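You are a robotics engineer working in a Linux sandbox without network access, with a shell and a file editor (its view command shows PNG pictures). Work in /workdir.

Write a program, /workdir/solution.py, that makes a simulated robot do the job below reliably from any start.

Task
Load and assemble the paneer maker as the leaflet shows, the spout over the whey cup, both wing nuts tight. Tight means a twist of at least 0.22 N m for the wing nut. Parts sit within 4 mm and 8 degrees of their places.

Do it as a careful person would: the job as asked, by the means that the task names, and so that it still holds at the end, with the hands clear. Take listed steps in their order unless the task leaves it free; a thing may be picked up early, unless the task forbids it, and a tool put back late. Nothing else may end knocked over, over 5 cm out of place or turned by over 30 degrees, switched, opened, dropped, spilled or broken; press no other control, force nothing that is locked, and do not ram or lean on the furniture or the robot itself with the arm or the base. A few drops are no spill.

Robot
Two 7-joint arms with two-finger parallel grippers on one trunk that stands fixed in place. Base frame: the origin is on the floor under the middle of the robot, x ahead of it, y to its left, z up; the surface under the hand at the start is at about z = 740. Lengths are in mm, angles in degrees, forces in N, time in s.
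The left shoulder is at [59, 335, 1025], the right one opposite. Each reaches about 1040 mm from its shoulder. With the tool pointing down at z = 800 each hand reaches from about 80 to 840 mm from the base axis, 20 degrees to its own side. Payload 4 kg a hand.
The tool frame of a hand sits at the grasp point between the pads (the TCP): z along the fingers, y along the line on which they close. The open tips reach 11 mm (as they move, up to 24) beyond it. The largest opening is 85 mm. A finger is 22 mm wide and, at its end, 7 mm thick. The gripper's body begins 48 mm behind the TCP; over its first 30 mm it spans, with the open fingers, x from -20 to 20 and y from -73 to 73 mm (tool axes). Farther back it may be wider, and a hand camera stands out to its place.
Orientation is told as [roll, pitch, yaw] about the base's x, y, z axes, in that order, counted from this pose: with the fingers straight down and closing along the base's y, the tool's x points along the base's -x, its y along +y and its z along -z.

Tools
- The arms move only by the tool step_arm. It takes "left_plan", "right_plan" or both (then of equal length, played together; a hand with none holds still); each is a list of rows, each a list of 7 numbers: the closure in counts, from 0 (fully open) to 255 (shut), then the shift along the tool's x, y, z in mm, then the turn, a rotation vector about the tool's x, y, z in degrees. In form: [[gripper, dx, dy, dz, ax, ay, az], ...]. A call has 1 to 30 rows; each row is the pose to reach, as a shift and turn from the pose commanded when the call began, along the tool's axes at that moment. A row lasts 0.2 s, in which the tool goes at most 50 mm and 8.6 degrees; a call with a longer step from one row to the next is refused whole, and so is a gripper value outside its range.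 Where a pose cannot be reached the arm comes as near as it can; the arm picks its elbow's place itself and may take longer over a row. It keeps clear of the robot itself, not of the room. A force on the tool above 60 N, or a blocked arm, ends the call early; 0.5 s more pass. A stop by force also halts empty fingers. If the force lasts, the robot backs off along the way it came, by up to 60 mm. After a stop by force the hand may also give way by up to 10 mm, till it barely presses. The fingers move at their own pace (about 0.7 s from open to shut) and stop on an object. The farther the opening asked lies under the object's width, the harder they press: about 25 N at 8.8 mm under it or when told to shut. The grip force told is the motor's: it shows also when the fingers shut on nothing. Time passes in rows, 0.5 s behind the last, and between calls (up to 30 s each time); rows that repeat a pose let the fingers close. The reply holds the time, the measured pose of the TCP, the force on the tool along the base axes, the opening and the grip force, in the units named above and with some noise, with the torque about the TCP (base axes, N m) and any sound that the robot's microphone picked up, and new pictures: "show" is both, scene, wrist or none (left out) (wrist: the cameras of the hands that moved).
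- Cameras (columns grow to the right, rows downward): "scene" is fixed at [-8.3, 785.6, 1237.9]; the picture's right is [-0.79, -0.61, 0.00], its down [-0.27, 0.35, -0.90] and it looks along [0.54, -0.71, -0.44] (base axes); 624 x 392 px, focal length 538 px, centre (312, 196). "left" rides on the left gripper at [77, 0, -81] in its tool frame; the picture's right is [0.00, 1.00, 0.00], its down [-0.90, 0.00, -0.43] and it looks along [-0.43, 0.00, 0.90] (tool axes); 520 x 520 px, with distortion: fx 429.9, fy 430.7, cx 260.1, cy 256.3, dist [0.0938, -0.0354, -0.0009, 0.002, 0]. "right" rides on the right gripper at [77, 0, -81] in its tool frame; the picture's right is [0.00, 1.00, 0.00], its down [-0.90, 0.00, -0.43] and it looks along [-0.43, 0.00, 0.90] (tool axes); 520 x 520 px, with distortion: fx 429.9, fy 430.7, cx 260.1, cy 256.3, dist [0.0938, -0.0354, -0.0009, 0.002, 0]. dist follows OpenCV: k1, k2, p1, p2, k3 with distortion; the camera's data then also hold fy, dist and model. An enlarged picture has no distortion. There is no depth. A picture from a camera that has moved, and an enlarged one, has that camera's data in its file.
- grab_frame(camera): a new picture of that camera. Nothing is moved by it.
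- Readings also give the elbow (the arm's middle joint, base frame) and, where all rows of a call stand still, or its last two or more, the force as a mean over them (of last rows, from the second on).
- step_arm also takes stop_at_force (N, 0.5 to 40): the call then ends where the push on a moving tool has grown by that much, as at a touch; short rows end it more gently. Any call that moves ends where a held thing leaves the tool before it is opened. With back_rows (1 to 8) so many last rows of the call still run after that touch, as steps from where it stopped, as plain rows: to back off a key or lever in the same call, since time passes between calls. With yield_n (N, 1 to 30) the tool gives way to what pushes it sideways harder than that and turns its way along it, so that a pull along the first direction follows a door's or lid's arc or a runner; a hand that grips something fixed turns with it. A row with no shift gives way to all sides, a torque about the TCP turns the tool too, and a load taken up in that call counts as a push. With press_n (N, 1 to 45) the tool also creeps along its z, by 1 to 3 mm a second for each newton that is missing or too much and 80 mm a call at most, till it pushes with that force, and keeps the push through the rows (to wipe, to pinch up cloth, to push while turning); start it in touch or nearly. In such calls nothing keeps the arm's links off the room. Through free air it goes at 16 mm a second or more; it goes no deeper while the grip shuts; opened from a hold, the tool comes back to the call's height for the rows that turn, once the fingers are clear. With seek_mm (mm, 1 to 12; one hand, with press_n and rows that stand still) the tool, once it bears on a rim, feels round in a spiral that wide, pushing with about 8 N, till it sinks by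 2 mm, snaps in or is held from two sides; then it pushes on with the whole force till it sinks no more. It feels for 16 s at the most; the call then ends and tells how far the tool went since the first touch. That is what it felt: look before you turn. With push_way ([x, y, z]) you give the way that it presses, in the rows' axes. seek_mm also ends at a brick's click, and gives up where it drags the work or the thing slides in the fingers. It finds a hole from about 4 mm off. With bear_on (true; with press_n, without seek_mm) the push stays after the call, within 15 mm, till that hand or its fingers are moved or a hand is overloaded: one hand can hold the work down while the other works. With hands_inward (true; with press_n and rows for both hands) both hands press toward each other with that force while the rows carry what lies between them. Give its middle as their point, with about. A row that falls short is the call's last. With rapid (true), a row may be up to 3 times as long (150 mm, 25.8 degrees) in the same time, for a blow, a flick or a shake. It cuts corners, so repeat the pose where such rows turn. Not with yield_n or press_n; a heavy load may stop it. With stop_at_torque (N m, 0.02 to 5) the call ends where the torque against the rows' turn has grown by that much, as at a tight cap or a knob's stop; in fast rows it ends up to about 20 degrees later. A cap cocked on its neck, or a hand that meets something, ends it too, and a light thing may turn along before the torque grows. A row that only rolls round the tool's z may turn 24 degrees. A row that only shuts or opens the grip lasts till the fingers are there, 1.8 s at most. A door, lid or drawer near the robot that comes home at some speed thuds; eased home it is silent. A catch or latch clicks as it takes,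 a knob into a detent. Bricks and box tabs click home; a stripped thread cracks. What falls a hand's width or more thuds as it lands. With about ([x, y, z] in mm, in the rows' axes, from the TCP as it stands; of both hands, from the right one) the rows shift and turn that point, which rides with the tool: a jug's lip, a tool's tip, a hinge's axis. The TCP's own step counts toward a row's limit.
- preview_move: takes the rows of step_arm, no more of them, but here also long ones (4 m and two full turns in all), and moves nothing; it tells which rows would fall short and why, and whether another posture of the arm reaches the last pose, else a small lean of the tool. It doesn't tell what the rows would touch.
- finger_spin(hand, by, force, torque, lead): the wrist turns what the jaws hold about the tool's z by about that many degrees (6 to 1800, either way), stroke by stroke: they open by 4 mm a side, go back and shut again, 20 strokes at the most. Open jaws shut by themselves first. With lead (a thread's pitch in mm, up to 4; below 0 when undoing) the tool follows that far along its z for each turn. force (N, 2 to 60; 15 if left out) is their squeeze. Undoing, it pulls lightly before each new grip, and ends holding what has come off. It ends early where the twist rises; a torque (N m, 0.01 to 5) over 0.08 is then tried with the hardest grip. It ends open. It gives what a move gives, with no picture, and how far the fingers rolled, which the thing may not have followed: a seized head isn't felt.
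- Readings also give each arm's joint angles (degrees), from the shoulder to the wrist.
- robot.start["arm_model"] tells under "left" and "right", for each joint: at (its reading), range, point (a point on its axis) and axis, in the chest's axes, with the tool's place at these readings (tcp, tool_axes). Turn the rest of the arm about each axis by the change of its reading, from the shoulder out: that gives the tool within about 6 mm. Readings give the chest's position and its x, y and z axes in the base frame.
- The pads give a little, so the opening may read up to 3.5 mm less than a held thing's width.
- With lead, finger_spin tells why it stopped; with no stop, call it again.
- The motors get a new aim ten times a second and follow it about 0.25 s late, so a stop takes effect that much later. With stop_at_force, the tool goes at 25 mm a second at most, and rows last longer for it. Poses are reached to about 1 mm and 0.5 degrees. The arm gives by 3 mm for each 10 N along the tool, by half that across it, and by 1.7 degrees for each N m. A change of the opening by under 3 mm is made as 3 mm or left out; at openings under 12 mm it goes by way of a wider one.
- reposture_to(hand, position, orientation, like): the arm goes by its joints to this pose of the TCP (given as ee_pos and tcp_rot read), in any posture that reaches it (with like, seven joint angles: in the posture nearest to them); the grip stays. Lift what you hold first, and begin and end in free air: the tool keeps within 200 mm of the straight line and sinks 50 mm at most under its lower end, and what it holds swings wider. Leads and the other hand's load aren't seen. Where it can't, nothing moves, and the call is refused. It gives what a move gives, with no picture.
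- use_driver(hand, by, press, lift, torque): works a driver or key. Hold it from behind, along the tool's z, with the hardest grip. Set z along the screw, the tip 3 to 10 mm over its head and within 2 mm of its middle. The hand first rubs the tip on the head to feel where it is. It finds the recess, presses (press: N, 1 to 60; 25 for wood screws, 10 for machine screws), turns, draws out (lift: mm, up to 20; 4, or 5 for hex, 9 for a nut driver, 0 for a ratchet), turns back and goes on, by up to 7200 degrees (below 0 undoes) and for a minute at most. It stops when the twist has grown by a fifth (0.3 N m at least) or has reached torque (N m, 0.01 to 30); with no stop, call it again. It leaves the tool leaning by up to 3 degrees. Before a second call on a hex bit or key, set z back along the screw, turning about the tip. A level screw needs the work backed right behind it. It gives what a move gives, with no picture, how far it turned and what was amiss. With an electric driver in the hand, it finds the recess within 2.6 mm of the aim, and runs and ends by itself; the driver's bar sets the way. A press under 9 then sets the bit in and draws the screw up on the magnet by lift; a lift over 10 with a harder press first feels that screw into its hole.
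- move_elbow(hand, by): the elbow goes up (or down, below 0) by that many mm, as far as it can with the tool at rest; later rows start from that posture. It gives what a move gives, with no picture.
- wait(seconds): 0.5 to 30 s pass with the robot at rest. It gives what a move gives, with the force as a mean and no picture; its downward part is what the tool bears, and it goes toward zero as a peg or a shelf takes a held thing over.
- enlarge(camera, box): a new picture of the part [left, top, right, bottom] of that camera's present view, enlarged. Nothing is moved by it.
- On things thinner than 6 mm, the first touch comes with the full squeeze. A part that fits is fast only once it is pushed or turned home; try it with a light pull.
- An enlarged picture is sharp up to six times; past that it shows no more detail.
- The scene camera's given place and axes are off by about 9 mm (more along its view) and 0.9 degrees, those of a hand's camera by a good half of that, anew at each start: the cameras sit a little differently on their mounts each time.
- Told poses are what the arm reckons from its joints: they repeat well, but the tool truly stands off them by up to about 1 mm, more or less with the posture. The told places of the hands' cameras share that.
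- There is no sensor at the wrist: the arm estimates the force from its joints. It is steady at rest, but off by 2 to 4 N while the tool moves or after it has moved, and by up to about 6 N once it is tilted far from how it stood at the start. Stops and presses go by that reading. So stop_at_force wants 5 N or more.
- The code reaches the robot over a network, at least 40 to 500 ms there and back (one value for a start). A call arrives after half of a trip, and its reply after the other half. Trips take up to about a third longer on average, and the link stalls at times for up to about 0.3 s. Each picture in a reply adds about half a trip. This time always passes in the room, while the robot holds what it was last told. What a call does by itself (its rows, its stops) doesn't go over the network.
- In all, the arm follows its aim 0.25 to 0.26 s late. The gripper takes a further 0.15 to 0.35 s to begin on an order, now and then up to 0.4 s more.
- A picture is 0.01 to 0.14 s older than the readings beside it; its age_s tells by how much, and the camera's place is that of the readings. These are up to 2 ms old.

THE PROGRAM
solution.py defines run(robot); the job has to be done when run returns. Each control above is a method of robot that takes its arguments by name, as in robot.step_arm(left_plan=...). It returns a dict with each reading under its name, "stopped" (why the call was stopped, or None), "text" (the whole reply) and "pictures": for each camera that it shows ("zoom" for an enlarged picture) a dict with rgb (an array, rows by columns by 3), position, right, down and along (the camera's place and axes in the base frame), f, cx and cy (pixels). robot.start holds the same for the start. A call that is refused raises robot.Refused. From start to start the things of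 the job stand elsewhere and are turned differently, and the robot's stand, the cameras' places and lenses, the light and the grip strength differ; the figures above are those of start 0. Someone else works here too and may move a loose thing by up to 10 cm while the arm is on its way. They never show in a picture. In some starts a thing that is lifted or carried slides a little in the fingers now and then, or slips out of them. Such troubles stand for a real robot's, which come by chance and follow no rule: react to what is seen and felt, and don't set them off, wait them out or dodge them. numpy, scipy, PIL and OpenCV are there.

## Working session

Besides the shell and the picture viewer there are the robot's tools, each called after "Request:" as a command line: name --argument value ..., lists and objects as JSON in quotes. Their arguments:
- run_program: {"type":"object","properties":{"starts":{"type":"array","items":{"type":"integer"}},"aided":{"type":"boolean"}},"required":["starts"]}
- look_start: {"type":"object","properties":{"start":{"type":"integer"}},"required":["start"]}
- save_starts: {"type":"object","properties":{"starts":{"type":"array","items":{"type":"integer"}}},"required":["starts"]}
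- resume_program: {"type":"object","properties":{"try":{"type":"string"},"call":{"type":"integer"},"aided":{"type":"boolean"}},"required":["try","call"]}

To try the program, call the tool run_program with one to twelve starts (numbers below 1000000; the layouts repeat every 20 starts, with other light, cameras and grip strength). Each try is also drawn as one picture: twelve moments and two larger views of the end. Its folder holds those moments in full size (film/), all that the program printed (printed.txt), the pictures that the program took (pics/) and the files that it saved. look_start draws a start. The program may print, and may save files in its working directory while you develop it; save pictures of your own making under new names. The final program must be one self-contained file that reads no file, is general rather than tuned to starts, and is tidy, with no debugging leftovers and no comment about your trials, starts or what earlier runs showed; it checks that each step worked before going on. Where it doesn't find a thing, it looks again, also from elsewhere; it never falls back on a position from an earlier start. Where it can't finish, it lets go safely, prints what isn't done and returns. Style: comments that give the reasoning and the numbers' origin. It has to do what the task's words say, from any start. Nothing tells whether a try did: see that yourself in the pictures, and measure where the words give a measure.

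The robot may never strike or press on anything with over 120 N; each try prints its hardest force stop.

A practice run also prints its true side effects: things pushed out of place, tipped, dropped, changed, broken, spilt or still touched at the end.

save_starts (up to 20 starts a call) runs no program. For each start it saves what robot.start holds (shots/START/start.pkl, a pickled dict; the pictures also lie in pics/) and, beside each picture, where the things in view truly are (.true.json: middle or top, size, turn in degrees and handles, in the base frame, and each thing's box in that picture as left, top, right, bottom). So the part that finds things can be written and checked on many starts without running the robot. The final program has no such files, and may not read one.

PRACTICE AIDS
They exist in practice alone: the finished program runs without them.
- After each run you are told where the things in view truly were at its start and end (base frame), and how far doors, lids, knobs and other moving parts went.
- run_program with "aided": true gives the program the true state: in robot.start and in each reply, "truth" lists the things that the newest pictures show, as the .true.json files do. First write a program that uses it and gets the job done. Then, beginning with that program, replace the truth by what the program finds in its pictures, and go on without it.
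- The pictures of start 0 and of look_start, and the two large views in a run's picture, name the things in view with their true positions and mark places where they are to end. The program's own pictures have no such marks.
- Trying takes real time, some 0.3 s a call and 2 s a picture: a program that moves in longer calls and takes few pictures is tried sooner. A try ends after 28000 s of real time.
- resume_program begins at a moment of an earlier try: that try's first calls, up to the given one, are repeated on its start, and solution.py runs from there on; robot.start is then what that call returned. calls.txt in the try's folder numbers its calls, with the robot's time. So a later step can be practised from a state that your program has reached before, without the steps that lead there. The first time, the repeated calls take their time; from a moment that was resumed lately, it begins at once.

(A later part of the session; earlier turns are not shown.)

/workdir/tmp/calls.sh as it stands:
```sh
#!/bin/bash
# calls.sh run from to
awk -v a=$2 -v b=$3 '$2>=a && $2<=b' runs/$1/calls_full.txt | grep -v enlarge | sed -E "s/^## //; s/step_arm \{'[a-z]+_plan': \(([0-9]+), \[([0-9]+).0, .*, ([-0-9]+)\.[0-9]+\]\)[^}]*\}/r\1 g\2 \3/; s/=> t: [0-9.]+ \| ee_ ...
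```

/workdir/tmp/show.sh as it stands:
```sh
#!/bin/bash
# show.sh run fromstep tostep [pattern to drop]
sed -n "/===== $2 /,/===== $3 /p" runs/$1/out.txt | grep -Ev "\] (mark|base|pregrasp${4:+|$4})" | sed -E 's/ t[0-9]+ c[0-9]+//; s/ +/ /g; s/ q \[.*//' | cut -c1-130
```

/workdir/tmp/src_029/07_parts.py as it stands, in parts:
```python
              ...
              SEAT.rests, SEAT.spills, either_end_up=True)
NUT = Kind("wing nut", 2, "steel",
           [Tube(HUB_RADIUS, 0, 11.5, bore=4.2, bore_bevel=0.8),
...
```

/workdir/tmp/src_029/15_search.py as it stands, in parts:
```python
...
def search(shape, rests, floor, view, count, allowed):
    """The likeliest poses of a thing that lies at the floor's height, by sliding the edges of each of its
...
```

```bash
cd /workdir && for s in 41 46 47 52 56 57 58; do echo "== $s"; sed -n "/===== 15 /,/===== 17 /p" runs/029_start$s/out.txt | grep -E "\] (examine|plan|grip)|Trying" | sed -E 's/ t[0-9]+ c[0-9]+//; s/ +/ /g; s/ q \[.*//; s/wing nut//g' | cut -c1-150; done; cat dev/tr.py | head -80
```

```text
== 41
[477] examine  s=0.30 [ 622.5 -213. 753.9] tilt 115 moved [15.97 1.56 -3.8 ] gap 1.9
[477] plan right cost 15.9 direct H [-7.2 -0. 16.98] lean 90 tilts 25 90 sweep 4.0
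[482] grip left 0.0 w 28.4 g 0.0 miss [ 0.09 -0.1 0.96] F [-0.3 -2.8 -0.1]
Trying again: the jaws closed to 28 mm, which is not the .
[489] examine  s=0.52 [ 454.4 -128.2 756.9] tilt 91 moved [ 0.43 -2.68 -0.88] gap -0.7
[489] plan right cost 0.4 ASIDE side H [-0.3 -8.5 19.91] lean 90 tilts 7 12 sweep 6.0
[494] grip left 0.0 w 17.2 g 23.7 miss [ 0. 0.12 -0.1 ] F [ 0. -1.6 0.4]
[506] examine  s=0.57 [423.9 -96.6 756.6] tilt 89 moved [ 0.26 0.96 -1.07] gap -1.2
[506] plan right cost 11.2 direct H [-4.22 -0. 22.21] lean 60 tilts 33 60 sweep 4.0
[511] grip left 0.0 w 39.6 g 23.8 miss [-0.08 0.16 0.48] F [-1.1 -2.7 1. ]
[532] examine  s=0.58 [ 620.6 -210.6 747.2] tilt 127 moved [-1.9 2.48 -6.78] gap -0.3
[532] plan right cost 7.7 ANYHOW side H [-0.9 -8.5 26.85] lean 90 tilts 24 24 sweep 5.0
[537] grip left 0.0 w 11.6 g 15.6 miss [ 0.72 -0.02 1.44] F [ 1.8 -1.7 1.7]
[556] examine  s=0.56 [ 468.4 -281.1 757.6] tilt 91 moved [ 0.11 -1.59 -0.1 ] gap 0.0
[556] plan right cost 4.0 ASIDE side H [-7.58 -8.5 19.83] lean 90 tilts 37 2 sweep 6.0
[561] grip left 0.0 w 11.2 g 16.5 miss [ 0.46 0.4 -0.22] F [ 0.8 -3.1 2.6]
Trying again: the  is not in the fingers.
[580] examine  s=0.56 [ 436. -347.1 747.1] tilt 94 moved [-0.32 0.13 0.03] gap -0.8
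[580] plan right cost 4.3 ASIDE side H [-1.78 -8.5 26.62] lean 90 tilts 5 2 sweep 6.0
[585] grip left 0.0 w 11.9 g 19.9 miss [ 0.53 -0.21 0.47] F [ 0.3 -2.4 1.4]
Trying again: the  is not in the fingers.
[622] examine  s=0.23 [408.1 -2.9 765.4] tilt 95 moved [ 2.84 -9.05 -2.62] gap -2.4
[622] plan right cost 8.6 ASIDE side H [-8.78 -8.5 26.62] lean 90 tilts 19 2 sweep 4.0
[632] examine  s=0.31 [407.3 -0.2 759. ] tilt 95 moved [-0.81 2.68 -6.39] gap -8.7
Trying again: there is no way to take the .
[688] examine  s=0.36 [ 443.4 -346.8 752.7] tilt 0 moved [ 1.11 -1.88 -2.77] gap 2.8
[688] plan right cost 2.8 direct H [-0. -0. 33.68] lean 0 tilts 0 0 sweep 6.0
[693] grip left 0.0 w 38.9 g 22.7 miss [0.48 0.22 0.42] F [ 0.2 -2.5 0.7]
== 46
[583] examine  s=0.56 [ 545.5 -378.2 757.5] tilt 91 moved [-1. 1.97 0.13] gap -0.1
[583] plan right cost 2.8 ASIDE side H [ 0.56 -8.5 22.89] lean 90 tilts 27 12 sweep 6.0
[588] grip left 0.0 w 11.2 g 32.2 miss [0.13 0.83 2.45] F [-1.1 -2. 7.2]
[600] examine  s=0.57 [ 547.4 -357.6 757.1] tilt 90 moved [ 1.56 -0.09 -0.58] gap -0.5
[600] plan right cost 8.4 direct H [-3.92 -0. 29.16] lean 45 tilts 48 45 sweep 6.0
[605] grip left 0.0 w 39.6 g 36.4 miss [0.09 0.08 0.12] F [ 0.8 -2.2 0.9]
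[637] examine  s=0.57 [ 524.8 -503.4 747.5] tilt 83 moved [ 0.05 -0.07 -0.31] gap -1.2
[637] plan right cost 3.1 ASIDE side H [ 0.9 -8.5 26.85] lean 90 tilts 13 12 sweep 6.0
[642] grip left 0.0 w 11.2 g 35.9 miss [-0.5 -0.13 0.92] F [-2.1 -3.1 3.8]
[654] examine  s=0.55 [ 546.7 -402.1 757.5] tilt 89 moved [ 1.21 0.66 -0.19] gap -0.6
[654] plan right cost 9.5 direct H [-4.22 -0. 22.21] lean 60 tilts 33 60 sweep 4.0
[659] grip left 0.0 w 39.6 g 36.2 miss [0.29 0.37 0.05] F [ 1.9 -2.1 1.8]
== 47
[526] examine  s=0.48 [ 593.1 -124.7 757.2] tilt 89 moved [ 1.1 -2.81 -0.71] gap -0.5
[526] plan right cost 1.6 ASIDE side H [ 7.3 -8.5 19.91] lean 90 tilts 8 32 sweep 6.0
[531] grip left 0.0 w 14.4 g 33.3 miss [ 0.43 -0.22 0.24] F [-0.2 0.8 1.9]
[543] examine  s=0.48 [533.6 -94.7 756.7] tilt 88 moved [ 5.97 3.22 -1.02] gap -1.2
[543] plan right cost 10.0 direct H [-6.72 -0. 20.66] lean 75 tilts 24 75 sweep 6.0
[548] grip left 0.0 w 39.6 g 41.7 miss [-0.23 0.11 0.6 ] F [ 0.6 1.8 -0.7]
[569] examine  s=0.41 [ 583.2 -298.5 757. ] tilt 92 moved [ 2.62 0.84 -0.48] gap -1.0
[569] plan right cost 3.2 ASIDE side H [ 0.56 -8.5 22.89] lean 90 tilts 28 12 sweep 6.0
[574] grip left 0.0 w 15.8 g 39.2 miss [ 0.19 -0.27 0.63] F [ 0.9 -1. 0.2]
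[586] examine  s=0.55 [ 492.4 -207.7 757. ] tilt 89 moved [ 0.43 1.34 -0.72] gap -0.7
[586] plan right cost 8.7 direct H [-6.38 0. 25.96] lean 60 tilts 35 60 sweep 6.0
[591] grip left 0.0 w 39.6 g 41.8 miss [-0.21 -0.03 0.07] F [-1.1 1. 1.5]
== 52
[485] examine  s=0.52 [ 598.3 -332. 757.1] tilt 90 moved [-0.66 1.98 -1.73] gap -0.4
[485] plan right cost 2.3 ASIDE side H [ 0.56 -8.5 22.89] lean 90 tilts 26 12 sweep 6.0
[490] grip left 0.0 w 16.5 g 37.3 miss [-0.04 0.01 0.15] F [-1.4 -1. 1.8]
[503] examine  s=0.58 [ 541.9 -264.5 757.2] tilt 91 moved [ 0.26 0.72 -0.54] gap -0.5
[503] plan right cost 8.3 direct H [-6.38 0. 25.96] lean 60 tilts 37 60 sweep 6.0
[508] grip left 0.0 w 39.5 g 37.0 miss [0.53 0.35 0.33] F [-1.4 0.4 1. ]
[530] examine  s=0.56 [ 587. -402.7 759.3] tilt 0 moved [-0. -0.1 -0.27] gap -0.6
[530] plan right cost 2.5 direct H [ 4.43 0. 27.9 ] lean 20 tilts 20 20 sweep 6.0
[535] grip left 0.0 w 39.5 g 36.8 miss [ 0.51 -0.57 0.05] F [-0.4 -0.4 0.6]
== 56
[494] examine  s=0.55 [ 455.1 -254.2 757. ] tilt 91 moved [1.14 0.1 2.12] gap -0.7
[494] plan right cost 2.6 ASIDE side H [ 7.58 -8.5 19.83] lean 90 tilts 37 2 sweep 6.0
[499] grip left 0.0 w 11.2 g 20.1 miss [ 0.13 -0.84 0.54] F [-1.6 -0.9 2.2]
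[511] examine  s=0.53 [ 443.8 -208.2 757.5] tilt 89 moved [ 1.01 0.45 -0.2 ] gap -0.2
[511] plan right cost 9.2 direct H [-6.38 0. 25.96] lean 60 tilts 35 60 sweep 6.0
[516] grip left 0.0 w 39.6 g 36.6 miss [-0.33 -0.44 -0.12] F [ 0.8 -2.1 2.3]
[537] examine  s=0.51 [ 414.1 -132.9 746.8] tilt 89 moved [-0.26 -0.02 -0.48] gap -0.9
[537] plan right cost 4.2 ASIDE side H [ 8.09 -8.5 22.74] lean 90 tilts 38 2 sweep 6.0
[542] grip left 0.0 w 10.9 g 28.0 miss [-0.92 0.04 1.55] F [-2.5 -2.2 5.1]
[555] examine  s=0.52 [ 442.4 -163.9 757.1] tilt 89 moved [-0.31 -0.28 -0.65] gap -0.7
[555] plan right cost 8.9 direct H [-3.92 -0. 29.16] lean 45 tilts 48 45 sweep 6.0
[562] grip left 0.0 w 39.6 g 38.5 miss [ 0.22 -0.56 0.12] F [ 2.5 -1.5 2.2]
== 57
[467] examine  s=0.51 [ 383.9 -220.1 756.6] tilt 91 moved [-0.26 0.55 0.4 ] gap -1.4
[467] plan right cost 4.2 ASIDE side H [-6.42 -8.5 19.83] lean 90 tilts 2 2 sweep 6.0
[472] grip left 0.0 w 15.5 g 40.0 miss [-0.28 -0.12 -0.11] F [-0.7 -0.3 0.7]
[485] examine  s=0.53 [ 425.8 -210.9 756.7] tilt 90 moved [ -2.94 -14.02 -1.02] gap -0.8
[485] plan right cost 9.1 ANYHOW side H [-1.78 -8.5 26.62] lean 90 tilts 14 14 sweep 5.0
[490] grip left 0.0 w 11.5 g 44.0 miss [0.5 0.34 0.74] F [1.5 1.5 3.8]
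[502] examine  s=0.48 [ 398.9 -321.6 756.3] tilt 127 moved [-5.57 0.39 -3.33] gap -1.2
[502] plan right cost 10.0 ANYHOW side H [ 8.09 -8.5 22.74] lean 90 tilts 22 22 sweep 6.0
[507] grip left 0.0 w 11.2 g 31.9 miss [ 1.28 -0.06 0.95] F [1.1 0.9 3.5]
[521] examine  s=0.42 [ 406.1 -376.3 756.8] tilt 93 moved [ 1.64 2.35 -1.02] gap -1.4
[521] plan right cost 2.3 ASIDE side H [ 0.58 -8.5 19.83] lean 90 tilts 4 2 sweep 6.0
[526] grip left 0.0 w 17.7 g 43.6 miss [-0.02 0.42 0.49] F [ 0.3 -1.3 1.3]
[538] examine  s=0.44 [ 392.5 -262.7 755.9] tilt 88 moved [-0.17 0.21 -1.78] gap -2.0
[538] plan right cost 7.8 direct H [-3.04 -0. 27.02] lean 45 tilts 46 45 sweep 6.0
[543] grip left 0.0 w 39.7 g 40.9 miss [-0.24 0.02 0.67] F [-2.6 0.1 0.1]
[564] examine  s=0.44 [ 488.9 -285.2 756.3] tilt 89 moved [-0.89 0.39 1.88] gap -1.4
[564] plan right cost 1.6 ASIDE side H [ 0.58 -8.5 19.83] lean 90 tilts 2 2 sweep 6.0
[569] grip left 0.0 w 18.0 g 43.7 miss [ 0.3 0.65 -0.27] F [-1.7 0. -0.1]
[581] examine  s=0.53 [ 392.8 -262.9 755.9] tilt 90 moved [ 0.1 -0.03 -1.83] gap -1.7
[581] plan right cost 9.2 direct H [-2.16 0. 24.89] lean 45 tilts 48 45 sweep 3.0
[586] grip left 0.0 w 39.7 g 41.5 miss [-0.74 -0.15 0.3 ] F [-3. 0.2 0.9]
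== 58
[530] examine  s=0.49 [ 537.9 -375.3 757.3] tilt 91 moved [-1.95 -0.01 -0.64] gap -0.4
[530] plan right cost 3.0 ASIDE side H [ 7.3 -8.5 19.91] lean 90 tilts 8 32 sweep 6.0
[535] grip left 0.0 w 15.2 g 20.2 miss [ 0.82 0.4 -0.1 ] F [-0.4 1.4 1.1]
[547] examine  s=0.54 [ 617.5 -252. 757.3] tilt 91 moved [ 3.02 0.95 -0.39] gap -0.3
[547] plan right cost 10.3 direct H [-5.51 0. 19.08] lean 75 tilts 24 75 sweep 3.0
[552] grip left 0.0 w 39.5 g 21.4 miss [0.06 0.3 0.24] F [0.5 3.1 0.8]
[573] examine  s=0.47 [ 540. -288.9 757.4] tilt 91 moved [ 2.15 -1.6 -0.05] gap -0.4
[573] plan right cost 4.0 ASIDE side H [-5.4 -8.5 22.51] lean 90 tilts 12 8 sweep 6.0
[578] grip left 0.0 w 16.0 g 18.3 miss [-0.63 -0.24 -0.42] F [-1.3 0.3 1.8]
[591] examine  s=0.58 [ 535.4 -320.3 756.9] tilt 90 moved [ 4.54 -4.82 -0.85] gap -0.7
[591] plan right cost 1.9 ASIDE side H [ 7.3 -8.5 19.91] lean 90 tilts 7 32 sweep 6.0
[596] grip left 0.0 w 15.6 g 18.4 miss [ 0.56 -0.06 -0.27] F [-0.3 1. 1.1]
Trying again: the  does not go into its place.
[611] examine  s=0.60 [ 538.2 -339.8 756.9] tilt 90 moved [-3.16 7.01 -0.8 ] gap -0.7
[611] plan right cost 8.2 ANYHOW side H [ 1.78 -8.5 26.62] lean 90 tilts 14 14 sweep 5.0
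[616] grip left 0.0 w 12.5 g 21.9 miss [0.34 0.2 0.3 ] F [-0.7 0.5 0.2]
[628] examine  s=0.59 [ 537.4 -410.7 756.4] tilt 90 moved [-1.61 -7.37 -2.69] gap -1.3
[628] plan right cost 2.7 ASIDE side H [ 0.56 -8.5 22.89] lean 90 tilts 28 12 sweep 6.0
[633] grip left 0.0 w 10.6 g 21.2 miss [0.29 0.01 2.83] F [-0.7 1.8 4.7]
[645] examine  s=0.52 [ 532.8 -316.3 758.3] tilt 90 moved [ 2.03 -0.84 0.55] gap 0.1
[645] plan right cost 8.6 direct H [-3.92 -0. 29.16] lean 45 tilts 49 45 sweep 6.0
[650] grip left 0.0 w 39.1 g 19.3 miss [-0.09 0.52 -0.12] F [0. 1.7 0.5]

# ======== DEV trace
import sys,traceback,os
_R=[None];_n=[0]
def _draw(v,things,text=''):
    im=np.ascontiguousarray(v.rgb[:,:,::-1])
    for t in things:
        P,_=t.shape.edges(carry(inverse(t.pose),v.eye));P=carry(t.pose,P)
        for u in v.project(P):
            if (abs(u)<3000).all(): cv2.circle(im,tuple((u*16).astype(int)),18,(255,0,255),-1,cv2.LINE_AA,4)
    cv2.putText(im,text,(3,20),0,.7,(0,255,255),2);return im
def _save(name,views,things,text=''):
    cv2.imwrite('d%04d_%s.jpg'%(_R[0].n,name),np.hstack([_draw(v,things,'%d %s %s'%(_R[0].n,name,text)) for v in views]),[1,85])
def _t(t): return '%s s=%.2f %s tilt %.0f'%(getattr(t.shape,'name','tip'),t.score,t.middle.round(1),tilt_of(t.pose))
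def _state(j):
    b=j.bench;f=lambda t:(getattr(t.shape,'name','leaflet'),t.pose.tolist(),t.score)
    return dict(cal=[(w.camera_offset.tolist(),w.camera_error.tolist(),w.closure) for w in j.workers],worker=j.workers.index(j.worker),leaflet=f(b.leaflet),base=f(b.base),boards=[f(t) for t in b.boards],loose=[f(t) for t in b.loose],fitted={PLACES.index(p):f(t) for p,t in b.fitted.items()})
def _restore(j,s):
    K={k.name:k for k in PARTS+[BASE,CURD_BOARD,SPRING_BOARD]};K['leaflet']=LEAFLET
    g=lambda x:Thing(K[x[0]],np.array(x[1]),x[2]);b=j.bench
    for w,c in zip(j.workers,s['cal']): w.camera_offset,w.camera_error,w.closure=np.array(c[0]),np.array(c[1]),c[2]
    j.worker=j.workers[s['worker']];b.leaflet=g(s['leaflet']);b.base=g(s['base']);b.boards=[g(x) for x in s['boards']];b.loose=[g(x) for x in s['loose']];b.fitted={PLACES[int(i)]:g(x) for i,x in s['fitted'].items()}
    b.place_wall()
    b.marks={p:Thing(p.kind,b.goal(p)) for p in(AT_RING,AT_PINS)}
def trace(what,v):
    R=_R[0]
    if R is None: return
    s=v.get('self');P=lambda *a:print('[%d t%.0f c%.0f]'%(R.n,R.t,time.process_time()),what,*a)
    if what=='fixture': P(*[_t(t) for t in v['found'][:2]])
    elif what=='survey':
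        P(v['middle'].round());[print('    ',_t(t),'gap %.1f'%t.gap(s.bench.firm)) for t in s.bench.loose if t.shape in v['kinds']];_save('survey',v['views'],s.bench.loose+s.bench.boards)
    elif what=='examine': t=v['seen'];P(_t(t),'moved',t.middle-v['part'].middle,'gap %.1f'%t.gap(s.bench.firm));_save(what,v['views'],[t],'%.2f'%t.score)
    elif what=='base':
        t=v['seen'];d=inverse(s.bench.base.pose)@t.pose;P(s.worker.side,'s=%.2f'%t.score,t.pose[:3,3],'moved',d[:3,3],'%.2f'%heading(d[:,0]))
        if v['views']:_save(what,v['views'],[t],'%.2f'%t.score)
    elif what=='plan':
        p=v['plan'];P(p.worker.side,'cost %.1f'%p.cost,'ANYHOW' if not p.place else 'direct' if p.place.on_base else 'ASIDE','side'*(p.grip in SIDE_GRIPS.values()),'H',inverse(p.style)[:3,3],'lean %.0f'%(180-tilt_of(p.style)),'tilts %.0f %.0f'%(180-tilt_of(p.grasp),180-tilt_of(p.release)),'sweep',p.sweep)
    elif what=='pregrasp': t=v['seen'];P('s=%.2f'%t.score,t.middle-v['part'].middle,'q',s.joints.round());_save(what,[v['view']],[t],'%.2f'%t.score)
    elif what=='grip': P('left %.1f'%v['left'],'w',s.opening,'g',s.squeeze,'miss',(s.pose-v['grasp'])[:3,3],'F',s.force)
    elif what=='hold':
        t=v['seen'];T=v['view'].tool;a,b=v['squashed'],inverse(T)@t.pose
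        P(t.shape.name,'s=%.2f'%t.score,'d',carry(b,t.shape.middle)-carry(a,t.shape.middle),'r',turn_vector(b@inverse(a)));_save(what,[v['view']],[t],'%.2f'%t.score)
    elif what=='goal':
        t=v['seen'];P('s=',*['%.2f'%x.score for x in t],'d(tool)',turn((heading(s.worker.pose[:,1])+90)*EZ)[:3,:3].T@v['moved'],'q',s.worker.joints.round());_save(what,v['views'],t+s.worker.load(s.worker.pose))
    elif what=='mark': P('s=%.2f'%v['seen'].score,'moved',v['seen'].middle-v['mark'].middle,'at',(inverse(s.bench.base.pose)@v['seen'].pose)[:3,3])
    elif what=='lower': P(v['nudge'],'left %.1f'%v['left'],'of',v['entry'],'miss',(s.pose-v['release'])[:3,3],'F',s.force,(s.stopped or '')[:18])
    elif what=='inspect': t=v['seen'];P(t.shape.name,'s=%.2f'%t.score,'off',(inverse(s.bench.goal(v['place']))@t.pose)[:3,3],'tilt %.1f'%tilt_of(t.pose));_save(what,v['close'],[t],'%.2f'%t.score)
    elif what=='nut': t=v['nut'];P('s=%.2f'%t.score,t.pose[:3,3]-TABLE*EZ,'h %.0f'%heading(t.pose[:,0]),v['worker'].joints[[2,6]]);_save(what,[v['view']],[t])
    elif what=='step':
        i=PLACES.index(v['place']) if v['place'] else len(PLACES);P('=====',i,v['place'] and v['place'].kind.name)
        open('states.txt','a').write(repr((i,R.n,_state(s)))+'\n')
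    else: P(v.get('note'))
    if what=='pic': _save(v['name'],v['views'],v['things'])
_run=run
def _wrap(f):
    def g(robot):
        out=sys.stdout;sys.stdout=open('out.txt','w',buffering=1);_R[0]=Rec(robot)
        try: f(_R[0])
        except Exception: traceback.print_exc(file=sys.stdout)
        sys.stdout=out;L=open('out.txt').read().strip().split('\n');print(sum('Trying again' in l for l in L),'retries;',L[-1][:150])
    return g
run=_wrap(_run)
```

```bash
cd /workdir && tmp/show.sh 029_start47 3 6 'goal|survey' | grep -v "^ " | head -40; echo; tmp/show.sh 029_start52 3 6 'goal|survey' | grep -B3 -A6 Trying; echo;  tmp/show.sh 029_start46 3 6 'survey' | grep -B12 -A10 "sit right"; grep -h "grip left" runs/029*/out.txt | awk '$8>44 && $8<51 && $10<8 {printf "%s/%s ", $8,$10}'
```

```text
[159] step ===== 3 cake of curd
[163] examine cake of curd s=0.64 [611.3 395.1 757.1] tilt 0 moved [ 0.18 -0.09 1. ] gap -0.7
[163] plan left cost 0.0 direct H [-0. 0. 22.57] lean 0 tilts 0 0 sweep 6.0
[168] grip left 0.0 w 46.4 g 3.3 miss [0.06 0.46 1.2 ] F [0.3 1.2 2.3]
[172] hold cake of curd s=0.55 d [-0.32 -0.03 0.01] r [ 0.03 1.71 -0.03]
[174] lower (0, 0) left 0.0 of 4 miss [0.32 0.24 0.49] F [ 0.9 1.6 -0.1] 
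[183] inspect cake of curd s=0.58 off [ 0.63 -0.6 -0.28] tilt 0.0
[183] step ===== 4 drain disc
[187] examine drain disc s=0.93 [477. 493.3 751. ] tilt 16 moved [-0.02 -0.27 0.2 ] gap -0.5
[187] plan left cost 1.1 direct H [ 0.82 0. 21.61] lean 10 tilts 9 10 sweep 6.0
[192] grip left 0.0 w 53.6 g 37.2 miss [-0.14 -0.46 0.04] F [0.5 0.8 1.7]
[196] hold drain disc s=0.62 d [-0.03 -0.06 0.04] r [-0.14 0.87 0.06]
[198] lower (0, 0) left 0.0 of 2 miss [-0.15 0.1 0.61] F [ 1.8 0.9 -0.3] 
[207] inspect drain disc s=0.67 off [-0.25 0.27 0.39] tilt 0.0
[207] step ===== 5 cake of curd
[211] examine cake of curd s=0.54 [478.2 393.5 753.2] tilt 14 moved [-1.14 -0.5 -0.03] gap -1.1
[211] plan left cost 0.9 direct H [ 1.52 0. 22.44] lean 10 tilts 5 10 sweep 6.0
[216] grip left 0.0 w 46.1 g 12.3 miss [0.26 0.26 1.78] F [-0.4 -0.9 4.2]
Trying again: the cake of curd is not in the fingers.
[226] examine cake of curd s=0.49 [476.8 394.2 752.4] tilt 14 moved [-0.8 0.36 0.86] gap -1.6
[226] plan left cost 0.8 direct H [ 1.52 0. 22.44] lean 10 tilts 5 10 sweep 6.0
[231] grip left 0.0 w 47.2 g 2.8 miss [ 0.68 -1.27 1.75] F [ 0.2 -1. 4.3]
Trying again: the cake of curd is not in the fingers.
[243] examine cake of curd s=0.51 [542.2 -30.5 745.4] tilt 3 moved [ 0.35 0.33 -0.03] gap -3.6
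[243] plan left cost 0.1 direct H [-0. 0. 22.57] lean 0 tilts 3 0 sweep 6.0
[248] grip left 0.0 w 47.2 g 2.3 miss [1.49 0.48 2.13] F [2.5 2.9 3. ]
[251] hold cake of curd s=0.40 d [-0.96 -0.03 -0.02] r [0.17 1.13 0.06]
[253] lower (0, 0) left 0.0 of 2 miss [ 0.12 -0.56 0.44] F [ 1.1 1.4 -0.2] 
[262] inspect cake of curd s=0.48 off [-1.18 -0.75 -0.54] tilt 0.0
[262] step ===== 6 cheese hoop

[155] examine cake of curd s=0.59 [678.9 351.8 756.5] tilt 0 moved [-0.14 -0.33 -0.49] gap -1.2
[155] plan left cost 0.9 direct H [-8.52 0. 22.44] lean 10 tilts 10 10 sweep 6.0
[160] grip left 0.0 w 46.8 g 0.2 miss [0.12 0.06 0.91] F [-1.8 -0.6 0.1]
Trying again: the jaws closed to 47 mm, which is not the cake of curd.
[167] examine cake of curd s=0.68 [670.1 152.4 757.2] tilt 0 moved [0.29 1.08 1.61] gap -0.5
[167] plan left cost 0.8 direct H [-1.52 0. 22.44] lean 10 tilts 10 10 sweep 6.0
[173] grip left 0.0 w 47.2 g 2.5 miss [ 0.31 -0.06 0.44] F [ 0.7 -0.8 3.5]
[177] hold cake of curd s=0.64 d [-0.59 -0.06 2.08] r [-1.5 1.95 -2.6 ]
[179] lower (0, 0) left 0.0 of 4 miss [0.21 0.24 0.57] F [-0.6 -0.3 0.2] 
[188] inspect cake of curd s=0.62 off [-0.07 -0.11 -0.91] tilt 3.1

Trying again: the arm cannot get there.
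[229] hold cake of curd s=0.56 d [ 0.79 -0.12 0.04] r [-0.05 0.83 0.11]
[231] lower (0, 0) left 0.0 of 2 miss [0.38 0.35 0.8 ] F [ 2.4 -1.1 2.2] 
[238] examine cake of curd s=0.54 [549.4 258.6 756.8] tilt 4 moved [ 0.46 0.25 -0.91] gap -2.9
[238] plan left cost 1.3 direct H [-1.52 0. 22.44] lean 10 tilts 6 10 sweep 6.0
[243] grip left 0.0 w 46.8 g 3.0 miss [ 0.29 -0.23 0.53] F [ 0. -0.9 3.9]
[247] hold cake of curd s=0.58 d [-0.2 -0.1 -0.16] r [ 0.06 7.84 -1.19]
[247] goal s= 0.68 0.66 d(tool) [-0.13 0.86 -0.22]
[249] lower (0, 0) left 22.7 of 2 miss [-8.42 3.8 21.01] F [ 1.2 -1.9 1.2] it fell short
[258] inspect cake of curd s=0.60 off [-5.17 5.68 -1.31] tilt 0.0
[264] inspect cake of curd s=0.62 off [-4.97 6.54 -0.75] tilt 3.3
[270] inspect cake of curd s=0.59 off [-5.4 5.33 -1.09] tilt 3.5
Trying again: the cake of curd does not sit right.
[279] examine cake of curd s=0.62 [ 678. -108.8 831.9] tilt 0 moved [-7.4 3.12 -1.09] gap -1.3
[279] plan right cost 0.0 direct H [-0. 0. 22.57] lean 0 tilts 0 0 sweep 6.0
[284] grip left 0.0 w 47.2 g 2.2 miss [0.25 0.07 0.63] F [ 0.9 -2. 2.2]
[287] hold cake of curd s=0.51 d [-0.63 0.08 0. ] r [-0.24 0.37 -0.04]
[287] goal s= 0.66 0.85 d(tool) [ 0.35 0.15 -0.21]
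[289] lower (0, 0) left 0.0 of 2 miss [ 0.15 -0.08 -0.69] F [ 3. -1.2 -0.1] 
[298] inspect cake of curd s=0.54 off [ 0.53 0.18 -1. ] tilt 0.0
[298] step ===== 6 cheese hoop
48.5/5.1 47.9/3.4 47.2/3.0 47.2/3.0 47.2/3.2 46.8/3.0 47.2/2.2 46.4/3.3 47.2/2.8 47.2/2.3 46.8/0.2 47.2/2.5 47.5/1.9 47.2/3.0 47.2/1.4 47.3/2.8 45.2/4.2 46.8/1.9 47.1/1.0 47.9/3.7 47.5/2.3 
```

```bash
cd /workdir; ls runs/029_start46 | grep -v "^d0" | head; tmp/show.sh 029_start46 5 6 'survey' | head -12; awk '$2>=218 && $2<=250' runs/029_start46/calls_full.txt | grep -v enlarge | sed -E "s/^## //; s/step_arm \{'[a-z]+_plan': \(([0-9]+), .*\]\)[^}]*\}/r\1/; s/\| (wrist_force|ft_torque|mean force|gripper_width|gripper_force|stops so far)[^|]*//g" | cut -c1-260
```

```text
calls.txt
calls_full.txt
film
film.png
out.txt
pics
printed.txt
solution.py
states.txt
views.pkl
[215] step ===== 5 cake of curd
[219] examine cake of curd s=0.56 [637.4 310.8 753.7] tilt 14 moved [ 0.3 -0.4 -0.5] gap -1.9
[219] plan left cost 1.3 direct H [-1.52 0. 22.44] lean 10 tilts 8 10 sweep 6.0
[224] grip left 0.0 w 47.2 g 3.2 miss [-0.34 0.71 0.42] F [-0.7 -1.8 3. ]
[225] stuck (True, None, array([ 0.5, 45.3, 2.2, 84.9, -8.8, 43.6, -66.5]))
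[227] stuck (True, None, array([-0.3, 14.6, -2.5, 77.7, 0.6, 87.8, -0.6]))
Trying again: the arm cannot get there.
[229] hold cake of curd s=0.56 d [ 0.79 -0.12 0.04] r [-0.05 0.83 0.11]
[231] lower (0, 0) left 0.0 of 2 miss [0.38 0.35 0.8 ] F [ 2.4 -1.1 2.2] 
[238] examine cake of curd s=0.54 [549.4 258.6 756.8] tilt 4 moved [ 0.46 0.25 -0.91] gap -2.9
[238] plan left cost 1.3 direct H [-1.52 0. 22.44] lean 10 tilts 6 10 sweep 6.0
[243] grip left 0.0 w 46.8 g 3.0 miss [ 0.29 -0.23 0.53] F [ 0. -0.9 3.9]
218 r10 => t: 454.4 | ee_pos: [681.9, 311.5, 875.4] | tcp_rot: [-0.2, -10.5, -180.0] | joint angles: [-1.2, 61.5, -9.9, 37.7, 8.1, 91.7, -4.8]
220 r1 => t: 456.6 | ee_pos: [681.9, 311.4, 875.6] | tcp_rot: [-0.2, -10.4, -180.0] | joint angles: [-1.2, 61.5, -9.9, 37.8, 8.1, 91.6, -4.8]
221 r12 => t: 459.6 | ee_pos: [630.9, 315.3, 810.3] | tcp_rot: [7.6, -2.4, -106.9] | joint angles: [-0.2, 45.0, 1.6, 85.9, -8.4, 42.9, -66.1]
223 r14 => t: 463.4 | ee_pos: [635.2, 312.5, 768.3] | tcp_rot: [7.6, -2.4, -107.0] | joint angles: [-0.1, 49.3, 1.3, 86.1, -9.0, 38.4, -65.5]
224 r1 => t: 464.8 | ee_pos: [635.1, 312.9, 768.7] | tcp_rot: [7.5, -2.4, -106.6] | joint angles: [0.0, 49.3, 1.5, 86.1, -9.1, 38.5, -65.8]
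225 r6 => t: 466.7 | ee_pos: [635.3, 312.1, 810.8] | tcp_rot: [7.6, -2.4, -106.6] | joint angles: [0.5, 45.3, 2.2, 84.9, -8.8, 43.6, -66.5]
226 r10 => t: 470.0 | ee_pos: [635.1, 312.0, 1110.1] | tcp_rot: [7.5, -2.3, -106.6] | joint angles: [1.7, 32.6, 5.3, 50.5, -7.5, 90.6, -71.4]
227 reposture_to {'hand': 'left', 'position': [479.79443052356083, 316.8608941933158, 1110.0], 'orientation': [0.0, 0.0, 178.20729010606567], 'like': [1.7927098939343358, 14.584182402900389, 0.0, 77.7391457186749, 1.9894820848310938e-16, 87.67667187842471, -7.
228 r15 => t: 478.7 | ee_pos: [548.1, 256.8, 796.8] | tcp_rot: [0.2, 10.0, -122.3] | joint angles: [22.3, 40.8, 12.3, 100.2, 2.3, 36.2, -72.6]
230 r4 => t: 480.4 | ee_pos: [547.4, 256.1, 778.6] | tcp_rot: [0.2, 9.3, -122.3] | joint angles: [21.6, 42.7, 11.6, 100.7, 1.6, 34.0, -72.1]
231 r6 => t: 482.3 | ee_pos: [548.1, 256.6, 773.7] | tcp_rot: [-0.1, 9.0, -122.4] | joint angles: [21.1, 43.4, 11.3, 100.2, 1.3, 34.0, -71.7]
232 r1 => t: 483.5 | ee_pos: [547.9, 256.9, 772.7] | tcp_rot: [-0.1, 9.0, -122.4] | joint angles: [21.1, 43.5, 11.3, 100.3, 1.3, 33.9, -71.7]
233 r5 => t: 485.2 | ee_pos: [547.5, 256.4, 807.5] | tcp_rot: [-0.1, 9.0, -122.4] | joint angles: [21.4, 39.8, 11.8, 99.3, 1.6, 38.6, -71.4]
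234 r3 => t: 486.6 | ee_pos: [562.5, 259.5, 885.8] | tcp_rot: [-5.2, 6.1, -121.5] | joint angles: [19.4, 37.5, 11.7, 85.0, 0.6, 60.7, -68.9]
235 r1 => t: 488.0 | ee_pos: [562.7, 259.5, 885.9] | tcp_rot: [-5.2, 6.1, -121.6] | joint angles: [19.4, 37.5, 11.7, 85.0, 0.6, 60.8, -68.9]
237 r12 => t: 491.4 | ee_pos: [519.0, 199.2, 867.8] | tcp_rot: [-20.9, 34.3, -160.3] | joint angles: [55.5, 39.2, 23.1, 105.4, 37.0, 44.9, -91.6]
239 r1 => t: 493.7 | ee_pos: [519.1, 199.2, 868.0] | tcp_rot: [-20.8, 34.3, -160.2] | joint angles: [55.4, 39.1, 23.0, 105.4, 37.0, 44.9, -91.6]
240 r12 => t: 496.8 | ee_pos: [545.7, 254.6, 813.2] | tcp_rot: [-0.3, 5.5, -126.9] | joint angles: [17.1, 39.1, 8.0, 98.2, 0.1, 40.8, -64.1]
242 r14 => t: 500.5 | ee_pos: [549.2, 257.3, 770.7] | tcp_rot: [-0.3, 5.6, -127.0] | joint angles: [16.5, 43.8, 7.8, 99.0, -0.5, 35.3, -63.6]
243 r1 => t: 501.8 | ee_pos: [549.2, 257.4, 772.1] | tcp_rot: [-0.3, 5.6, -127.0] | joint angles: [16.5, 43.7, 7.8, 99.0, -0.5, 35.4, -63.6]
244 r6 => t: 503.6 | ee_pos: [549.8, 257.8, 813.1] | tcp_rot: [-0.2, 5.6, -127.0] | joint angles: [16.8, 39.4, 8.3, 97.5, -0.2, 41.1, -63.4]
245 r23 => t: 509.8 | ee_pos: [672.8, -108.8, 874.2] | tcp_rot: [-0.1, 10.4, 158.5] | joint angles: [35.2, 66.7, -7.5, 26.0, 10.1, 77.5, -17.4]
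246 r1 => t: 511.4 | ee_pos: [672.9, -108.8, 872.7] | tcp_rot: [-0.5, 10.1, 159.0] | joint angles: [35.5, 67.5, -7.2, 24.4, 10.2, 78.8, -17.9]
248 r5 => t: 513.9 | ee_pos: [676.8, -108.1, 868.9] | tcp_rot: [-0.2, 7.2, 159.0] | joint angles: [36.1, 77.6, -7.3, 1.7, 9.4, 93.9, -15.1] | left hand out of reach, approached as far as the arm can: row 2 (row 2: joint 4 at its end (1 is at the shoulder); sho
249 r14 => t: 514.9 | ee_pos: [676.9, -108.3, 869.2] | tcp_rot: [-0.2, 7.3, 159.0] | joint angles: [36.1, 77.5, -7.3, 1.7, 9.4, 93.8, -15.1] | left hand out of reach, approached as far as the arm can: row 1 (row 1: joint 4 at its end (1 is at the shoulder); sh
250 r1 => t: 516.0 | ee_pos: [676.9, -108.3, 869.3] | tcp_rot: [-0.2, 7.3, 159.0] | joint angles: [36.1, 77.5, -7.3, 1.7, 9.4, 93.8, -15.1]
```

```bash
cd /workdir && tmp/show.sh 029_start52 5 6 'survey' | head -5; for s in 41 47 52 56 46 58; do echo "-- $s"; cut -c1-400 runs/029_start$s/printed.txt | head -5; done; grep -h -c . runs/029_start47/calls.txt
```

```text
[212] step ===== 5 cake of curd
[216] examine cake of curd s=0.59 [680.3 351.7 756.1] tilt 0 moved [ 1.34 -0.02 -0.38] gap -1.6
[216] plan left cost 1.0 direct H [-8.52 0. 22.44] lean 10 tilts 10 10 sweep 6.0
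[221] grip left 0.0 w 47.5 g 1.9 miss [ 0.45 -0.71 0.72] F [-1.3 -1.8 1.9]
[225] hold cake of curd s=0.49 d [-0.04 -0.12 -0.02] r [ 0.03 -0.23 -0.04]
-- 41
4 retries; The paneer maker is loaded and assembled, and both wing nuts are tight.
-- 47
2 retries; The paneer maker is loaded and assembled, and both wing nuts are tight.
-- 52
1 retries; The paneer maker is loaded and assembled, and both wing nuts are tight.
-- 56
2 retries; The paneer maker is loaded and assembled, and both wing nuts are tight.
-- 46
6 retries; Stopped, as a wing nut could not be tightened. Not done: tightening a wing nut, tightening a wing nut.
-- 58
8 retries; Stopped, as a wing nut could not be tightened. Not done: tightening a wing nut, tightening a wing nut.
889
```

```bash
cd /workdir && tmp/calls.sh 029_start47 215 219; tmp/calls.sh 029_start47 230 236; cat > tmp/sq.py <<'E'
import re,glob,numpy as np
for d in sorted(glob.glob('/workdir/runs/029*')):
    a=[];e=[]
    for l in open(d+'/calls_full.txt'):
        m=re.search(r"_plan': \(\d+, \[(\d+)\.0.*gripper_width: ([\d.]+).*gripper_force: ([-\d.]+)",l)
        if m and int(m[1])==116: a.append(float(m[3]))
        if m and int(m[1])==0: e.append(float(m[3]))
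    print(d[-2:],' '.join('%.1f'%x for x in a),'| open: mean %.2f max %.1f'%(np.mean(e),np.max(e)))
E
python3 tmp/sq.py
```

```text
215 r13 g65 -0  [476.3 393.8 767.7] F [1.3 1.3 0.1] T [-0.22 0.34 0.18] w 64.1 g 0.0 
216 r1 g116 0  [476.9 394.2 769.7] F [-0.4 -0.9 4.2] T [0.08 0.06 0.13] w 46.1 g 12.3 
217 r6 g116 0  [476.9 394.5 789.5] F [1.0 0.7 -0.5] T [-0.16 0.25 -0.15] w 46.4 g 0.1 stopped in row 4 (left hand) the held thing 
218 r11 g116 12  [559.7 393.8 1076.3] F [0.5 0.9 -1.0] T [-0.23 0.24 -0.01] w 46.4 g 0.0 
219 r1 g0 0  [559.6 393.9 1076.2] F [0.4 1.0 -0.9] T [-0.24 0.24 -0.01] w 85.3 g 0.0 
230 r15 g65 -0  [474.9 394.8 767.2] F [0.8 1.3 -0.4] T [-0.16 0.3 0.28] w 63.4 g 0.0 
231 r1 g116 0  [475.9 393.1 768.9] F [0.2 -1.0 4.3] T [-0.17 0.35 0.06] w 47.2 g 2.8 
232 r6 g116 0  [475.0 394.2 809.2] F [1.0 0.9 -1.5] T [-0.1 0.32 0.1] w 46.8 g 1.4 
233 r23 g116 64  [633.1 106.4 921.2] F [0.1 0.8 -0.4] T [-0.03 0.33 -0.08] w 46.8 g 0.9 
234 r3 g116 0  [632.9 107.1 872.0] F [1.4 2.3 -1.4] T [-0.3 0.48 0.16] w 46.8 g 0.8 
235 r9 g116 8  [614.3 23.3 1074.4] F [0.5 1.0 -0.5] T [-0.22 0.44 0.1] w 46.8 g 0.9 
236 r1 g0 0  [614.5 23.2 1073.3] F [0.2 1.5 -0.8] T [-0.32 0.25 0.12] w 85.3 g 0.1 heard thud thud
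41 5.1 2.2 2.7 2.7 2.2 3.4 2.4 2.2 2.2 2.3 | open: mean 0.06 max 0.2
44  | open: mean 0.07 max 0.2
45 18.3 1.5 1.0 1.5 1.0 1.7 3.0 2.5 2.1 2.3 2.8 2.5 | open: mean 0.06 max 0.2
46 3.0 1.5 2.6 1.8 2.3 3.2 2.0 2.0 2.7 2.4 3.0 3.0 2.0 2.6 2.7 2.3 2.8 2.2 2.0 2.7 2.3 2.6 | open: mean 0.06 max 0.2
47 3.3 3.4 3.3 3.0 3.0 3.0 12.3 0.1 0.0 2.8 1.4 0.9 0.8 0.9 2.3 1.1 1.2 1.1 1.3 | open: mean 0.06 max 0.2
52 0.2 2.5 2.2 2.5 2.0 2.1 1.4 1.9 1.7 1.2 1.5 2.1 1.4 | open: mean 0.06 max 0.2
55 3.0 2.8 3.3 2.3 2.8 2.6 1.4 2.5 3.0 2.5 2.4 | open: mean 0.05 max 0.2
56 2.8 2.8 2.1 2.1 1.8 4.2 4.2 4.3 4.2 4.2 4.4 | open: mean 0.06 max 0.2
57 1.9 1.7 1.8 2.0 2.4 1.6 1.0 1.2 1.2 1.0 1.1 0.9 | open: mean 0.06 max 0.3
58 3.7 2.1 3.2 2.2 2.5 3.3 2.3 2.1 1.9 2.3 2.0 | open: mean 0.05 max 0.2
```

```bash
cd /workdir && cat > tmp/tw.py <<'E'
import re,glob,sys,numpy as np
for d in sorted(glob.glob('/workdir/runs/'+sys.argv[1]+'*')):
    out=[];prev=None
    L=[]
    for l in open(d+'/calls_full.txt'):
        m=re.search(r"^## (\d+).*_plan': \(\d+, \[(\d+)\.0.*, ([-\d.]+)\]\).*ft_torque: \[[^,]*, [^,]*, ([-\d.]+)\].*gripper_width: ([\d.]+).*gripper_force: ([-\d.]+)",l)
        if m and int(m[2])==189: L.append((int(m[1]),float(m[3]),float(m[4]),float(m[5]),float(m[6]),'stopped' in l))
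    keep=set()
    for i,x in enumerate(L):
        if x[4]>1.2 or x[5] or 0<x[1]<3: keep|={i-1,i}
    s=''
    for i in sorted(keep):
        x=L[i];s+=('\n   [%d] '%x[0] if i-1 not in keep or x[0]-L[i-1][0]>1 else ' ')+'%.0f%s:%.2f/%.0f'%(x[1],'!'*x[5],x[2],x[4])
    print(d[-2:],s[:int(sys.argv[2]) if len(sys.argv)>2 else 900])
E
python3 tmp/tw.py 029; for s in 41 47 52 56; do sed -n '/===== 17/,$p' runs/029_start$s/out.txt | grep "\] base" | cut -c1-120; done
```

```text
41 
   [734] 0:-0.03/0 219:0.02/1
   [769] 0:-0.07/0 218:0.00/1
   [783] 0:-0.10/0 219:0.03/1
   [790] 0:0.01/0 219:0.07/1
   [814] 27:-0.02/1 27!:-0.04/0 27!:0.15/4 2:0.02/0 2:0.00/0 2:0.04/1 27!:0.54/19 2!:0.00/3 2:0.49/20 2!:-0.07/0 27!:0.17/12 2!:-0.12/1 2:-0.04/2 2:0.36/17 2:0.47/23 2!:-0.14/2 2:0.43/19 2:0.55/18 2:0.55/18 2:0.72/18
   [947] 27:-0.08/1 27:0.08/1 27:-0.09/0 27!:0.16/12 2!:0.12/10 2:0.51/20 2!:-0.06/3 2:0.54/21 2!:-0.07/3 2!:-0.13/0 27!:0.25/12 2!:0.36/14 2:-0.10/2 2:0.66/18 2:0.74/17 2:0.66/17 2:0.72/18
44 
45 
46 
47 
   [716] 27:0.06/1 27:0.10/2 27:0.29/2 2:0.35/2 2:0.24/2 2:0.29/3 2:0.31/3 2:0.37/3 2:0.43/3 2:0.44/3 2:0.40/4 2:0.33/6 2:0.39/6 2:0.36/6 2:0.42/7 2:0.46/7 2:0.42/8 2:0.55/8 2:0.51/8 2:0.55/9 2:0.70/10 2:0.73/10 2:0.64/11 2:0.56/11
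   [850] 27:-0.10/0 27!:0.25/0
   [865] 29:-0.05/1 29!:0.24/1 29:0.25/2 29:0.41/8 2:0.52/8 2:0.58/9 2:0.45/10 2:0.50/10 2:0.61/10 2:0.58/10 2:0.67/11 2:0.65/11 2:0.63/12 2:0.51/11 2!:0.06/0 2:-0.01/0 29!:0.71/14 2:0.99/20 2:1.04/20 2:0.88/20
52 
   [575] 0:-0.01/0 217:0.01/1
   [646] 27:-0.06/0 27:-0.11/1
   [652] 27:-0.07/1 27:-0.12/1
   [664] 27:-0.06/1 27:0.00/2 2:-0.05/3 2:0.00/4 2:-0.05/4 2:0.15/4 2:0.19/5 2:0.05/9 2:0.13/8 2:0.21/8 2:0.24/9 2:0.36/8 2:0.37/9 2:0.31/11 2:0.35/11 2!:0.08/1 2:0.35/20 2:-0.16/0 2:-0.04/1 2:0.05/2 2:0.05/4 2:0.46/18 2!:-0.05/1 27!:0.23/4 2:0.00/0 2:0.12/3 2:0.01/5 2:0.19/17 2:0.64/17 2:0.64/17
   [750] 0:-0.03/0 217:-0.03/2
   [802] 27:-0.04/1 27:0.01/1
   [806] 27:-0.14/1 27!:0.13/2 2:0.14/3 2:0.05/3 2:0.22/8 2:0.02/0 2:0.16/1 2:0.30/7 2:0.41/8 2:0.40/9 2:0.46/9 2:0.54/10 2:0.42/10 2:0.44/10
55 
56 
   [686] 27:-0.04/1 27:-0.11/1
   [695] 27:-0.13/1 27:0.03/2 2:-0.17/2 2:0.05/2 2:-0.14/2 2:-0.02/3 2:0.02/3 2:0.18/4 2:0.12/4 2:0.05/4 2:-0.03/4 2:0.04/4 2:0.07/4 2:0.00/4 2:0.07/10 2:0.24/11 2:0.18/11 2:0.25/10 2:0.13/10 2:0.36/11 2:0.20/11 2:0.17/11 2:0.20/11 2:0.43/11 2:0.43/10 2!:0.27/16
   [810] 27:-0.28/0 27:-0.27/1
   [838] 27:-0.32/0 27:-0.26/2
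   [841] 27:-0.27/0 27:-0.20/2 2:-0.06/3 2:-0.03/2 2:-0.13/2 2:-0.32/2 2:-0.19/3 2:-0.10/3 2:-0.27/3 2:-0.09/3 2:0.01/3 2:0.03/3 2:0.07/4 2:0.17/4 2:0.01/8 2:0.00/9 2:0.29/8 2:0.14/9 2:0.08/9 2:0.13/9 2:0.24/10 2:0.23/10 2:0.33/10 2:0.15/12 2:0.28/10 2:0.30/11 27!:-0.24/2 2:0.48/20 2:0.62/19 2:0.59/20
57 
   [653] 0:0.08/0 219:0.04/2
   [702] 0:0.10/0 219!:0.34/10
   [710] 24:0.08/0 24!:0.51/14 2!:0.05/2 2:0.05/2 2:0.27/4 2:0.64/20 2:0.80/20 2!:0.10/1 24!:0.43/13 2!:0.18/1 2:0.13/3 2:0.49/5 2:0.91/21 2!:0.10/0 2:0.11/1 24!:0.30/9 2:0.28/0 2:0.15/0 2:0.04/0
   [747] 22:0.12/0 22!:0.45/15 2:0.84/18 2:0.85/18 2!:0.07/0 22:0.11/4 2:0.12/4 2:0.13/4 2:0.13/4 2:0.17/4 2:0.29/6 2:0.23/6 2:0.13/7 2:0.26/7 2:0.27/8 2:0.20/10 2:0.12/10 2:0.35/11 2!:0.12/41 2!:0.09/4 2:0.11/5 2:-0.10/5 2:-0.02/5 2:0.17/5 2:0.15/6 2:0.16/6 2:0.01/6 2:0.07/4 2:0.14/3 2:-0.02/2
   [795] 28:0.21/0 28!:0.44/12 2!:-0.15/0 2:0.04/4 2:0.64/20 2!:-0.02/1 2:0.05/1 2:0.26/3 2:0.64/20 2!:0.05/1 2!:-0.09/0 28!:0.55/16 2:0.11/0 2:0.08/0 2:0.24/0 28:-0.10/2 2:-0.08/2 2:-0.02/2 2:0.11/3 2:0.16/3 2:0.08/3 2:0.05/4 2:0.05/4 2:-0.06/4 2:0.07/4 2:0.07/4 2:0.06/4 2:0.19/4 2:0.12/3 2:0.15/4 2:0.22/4 2:0.02/4 2:0.08/4 2:0.04/3 2:0.11/3 2:
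58 
[717 t1405 c259] base left s=0.47 [418.36  60.67 740.  ] moved [ 0.21 -0.04  0.  ] -0.17
[842 t1619 c264] base left s=0.53 [417.2   60.38 740.  ] moved [-1.16 -0.28 -0.  ] -0.01
[613 t1148 c113] base left s=0.52 [653.99 107.07 740.  ] moved [-1.34 -0.09 -0.  ] -0.18
[748 t1367 c118] base left s=0.45 [654.39 106.43 740.  ] moved [-0.62 -0.41 -0.  ] -0.21
[558 t1037 c100] base right s=0.48 [687.34 -12.76 740.  ] moved [-0.14 -0.24  0.  ] -0.07
[702 t1279 c105] base left s=0.52 [687.23 -13.45 740.  ] moved [ 0.67 -0.15  0.  ] -0.35
[585 t1268 c100] base left s=0.51 [570.98  59.33 740.  ] moved [0.29 0.08 0.  ] -0.16
[729 t1546 c105] base left s=0.52 [571.11  58.42 740.  ] moved [-0.38  0.84 -0.  ] 0.09
```

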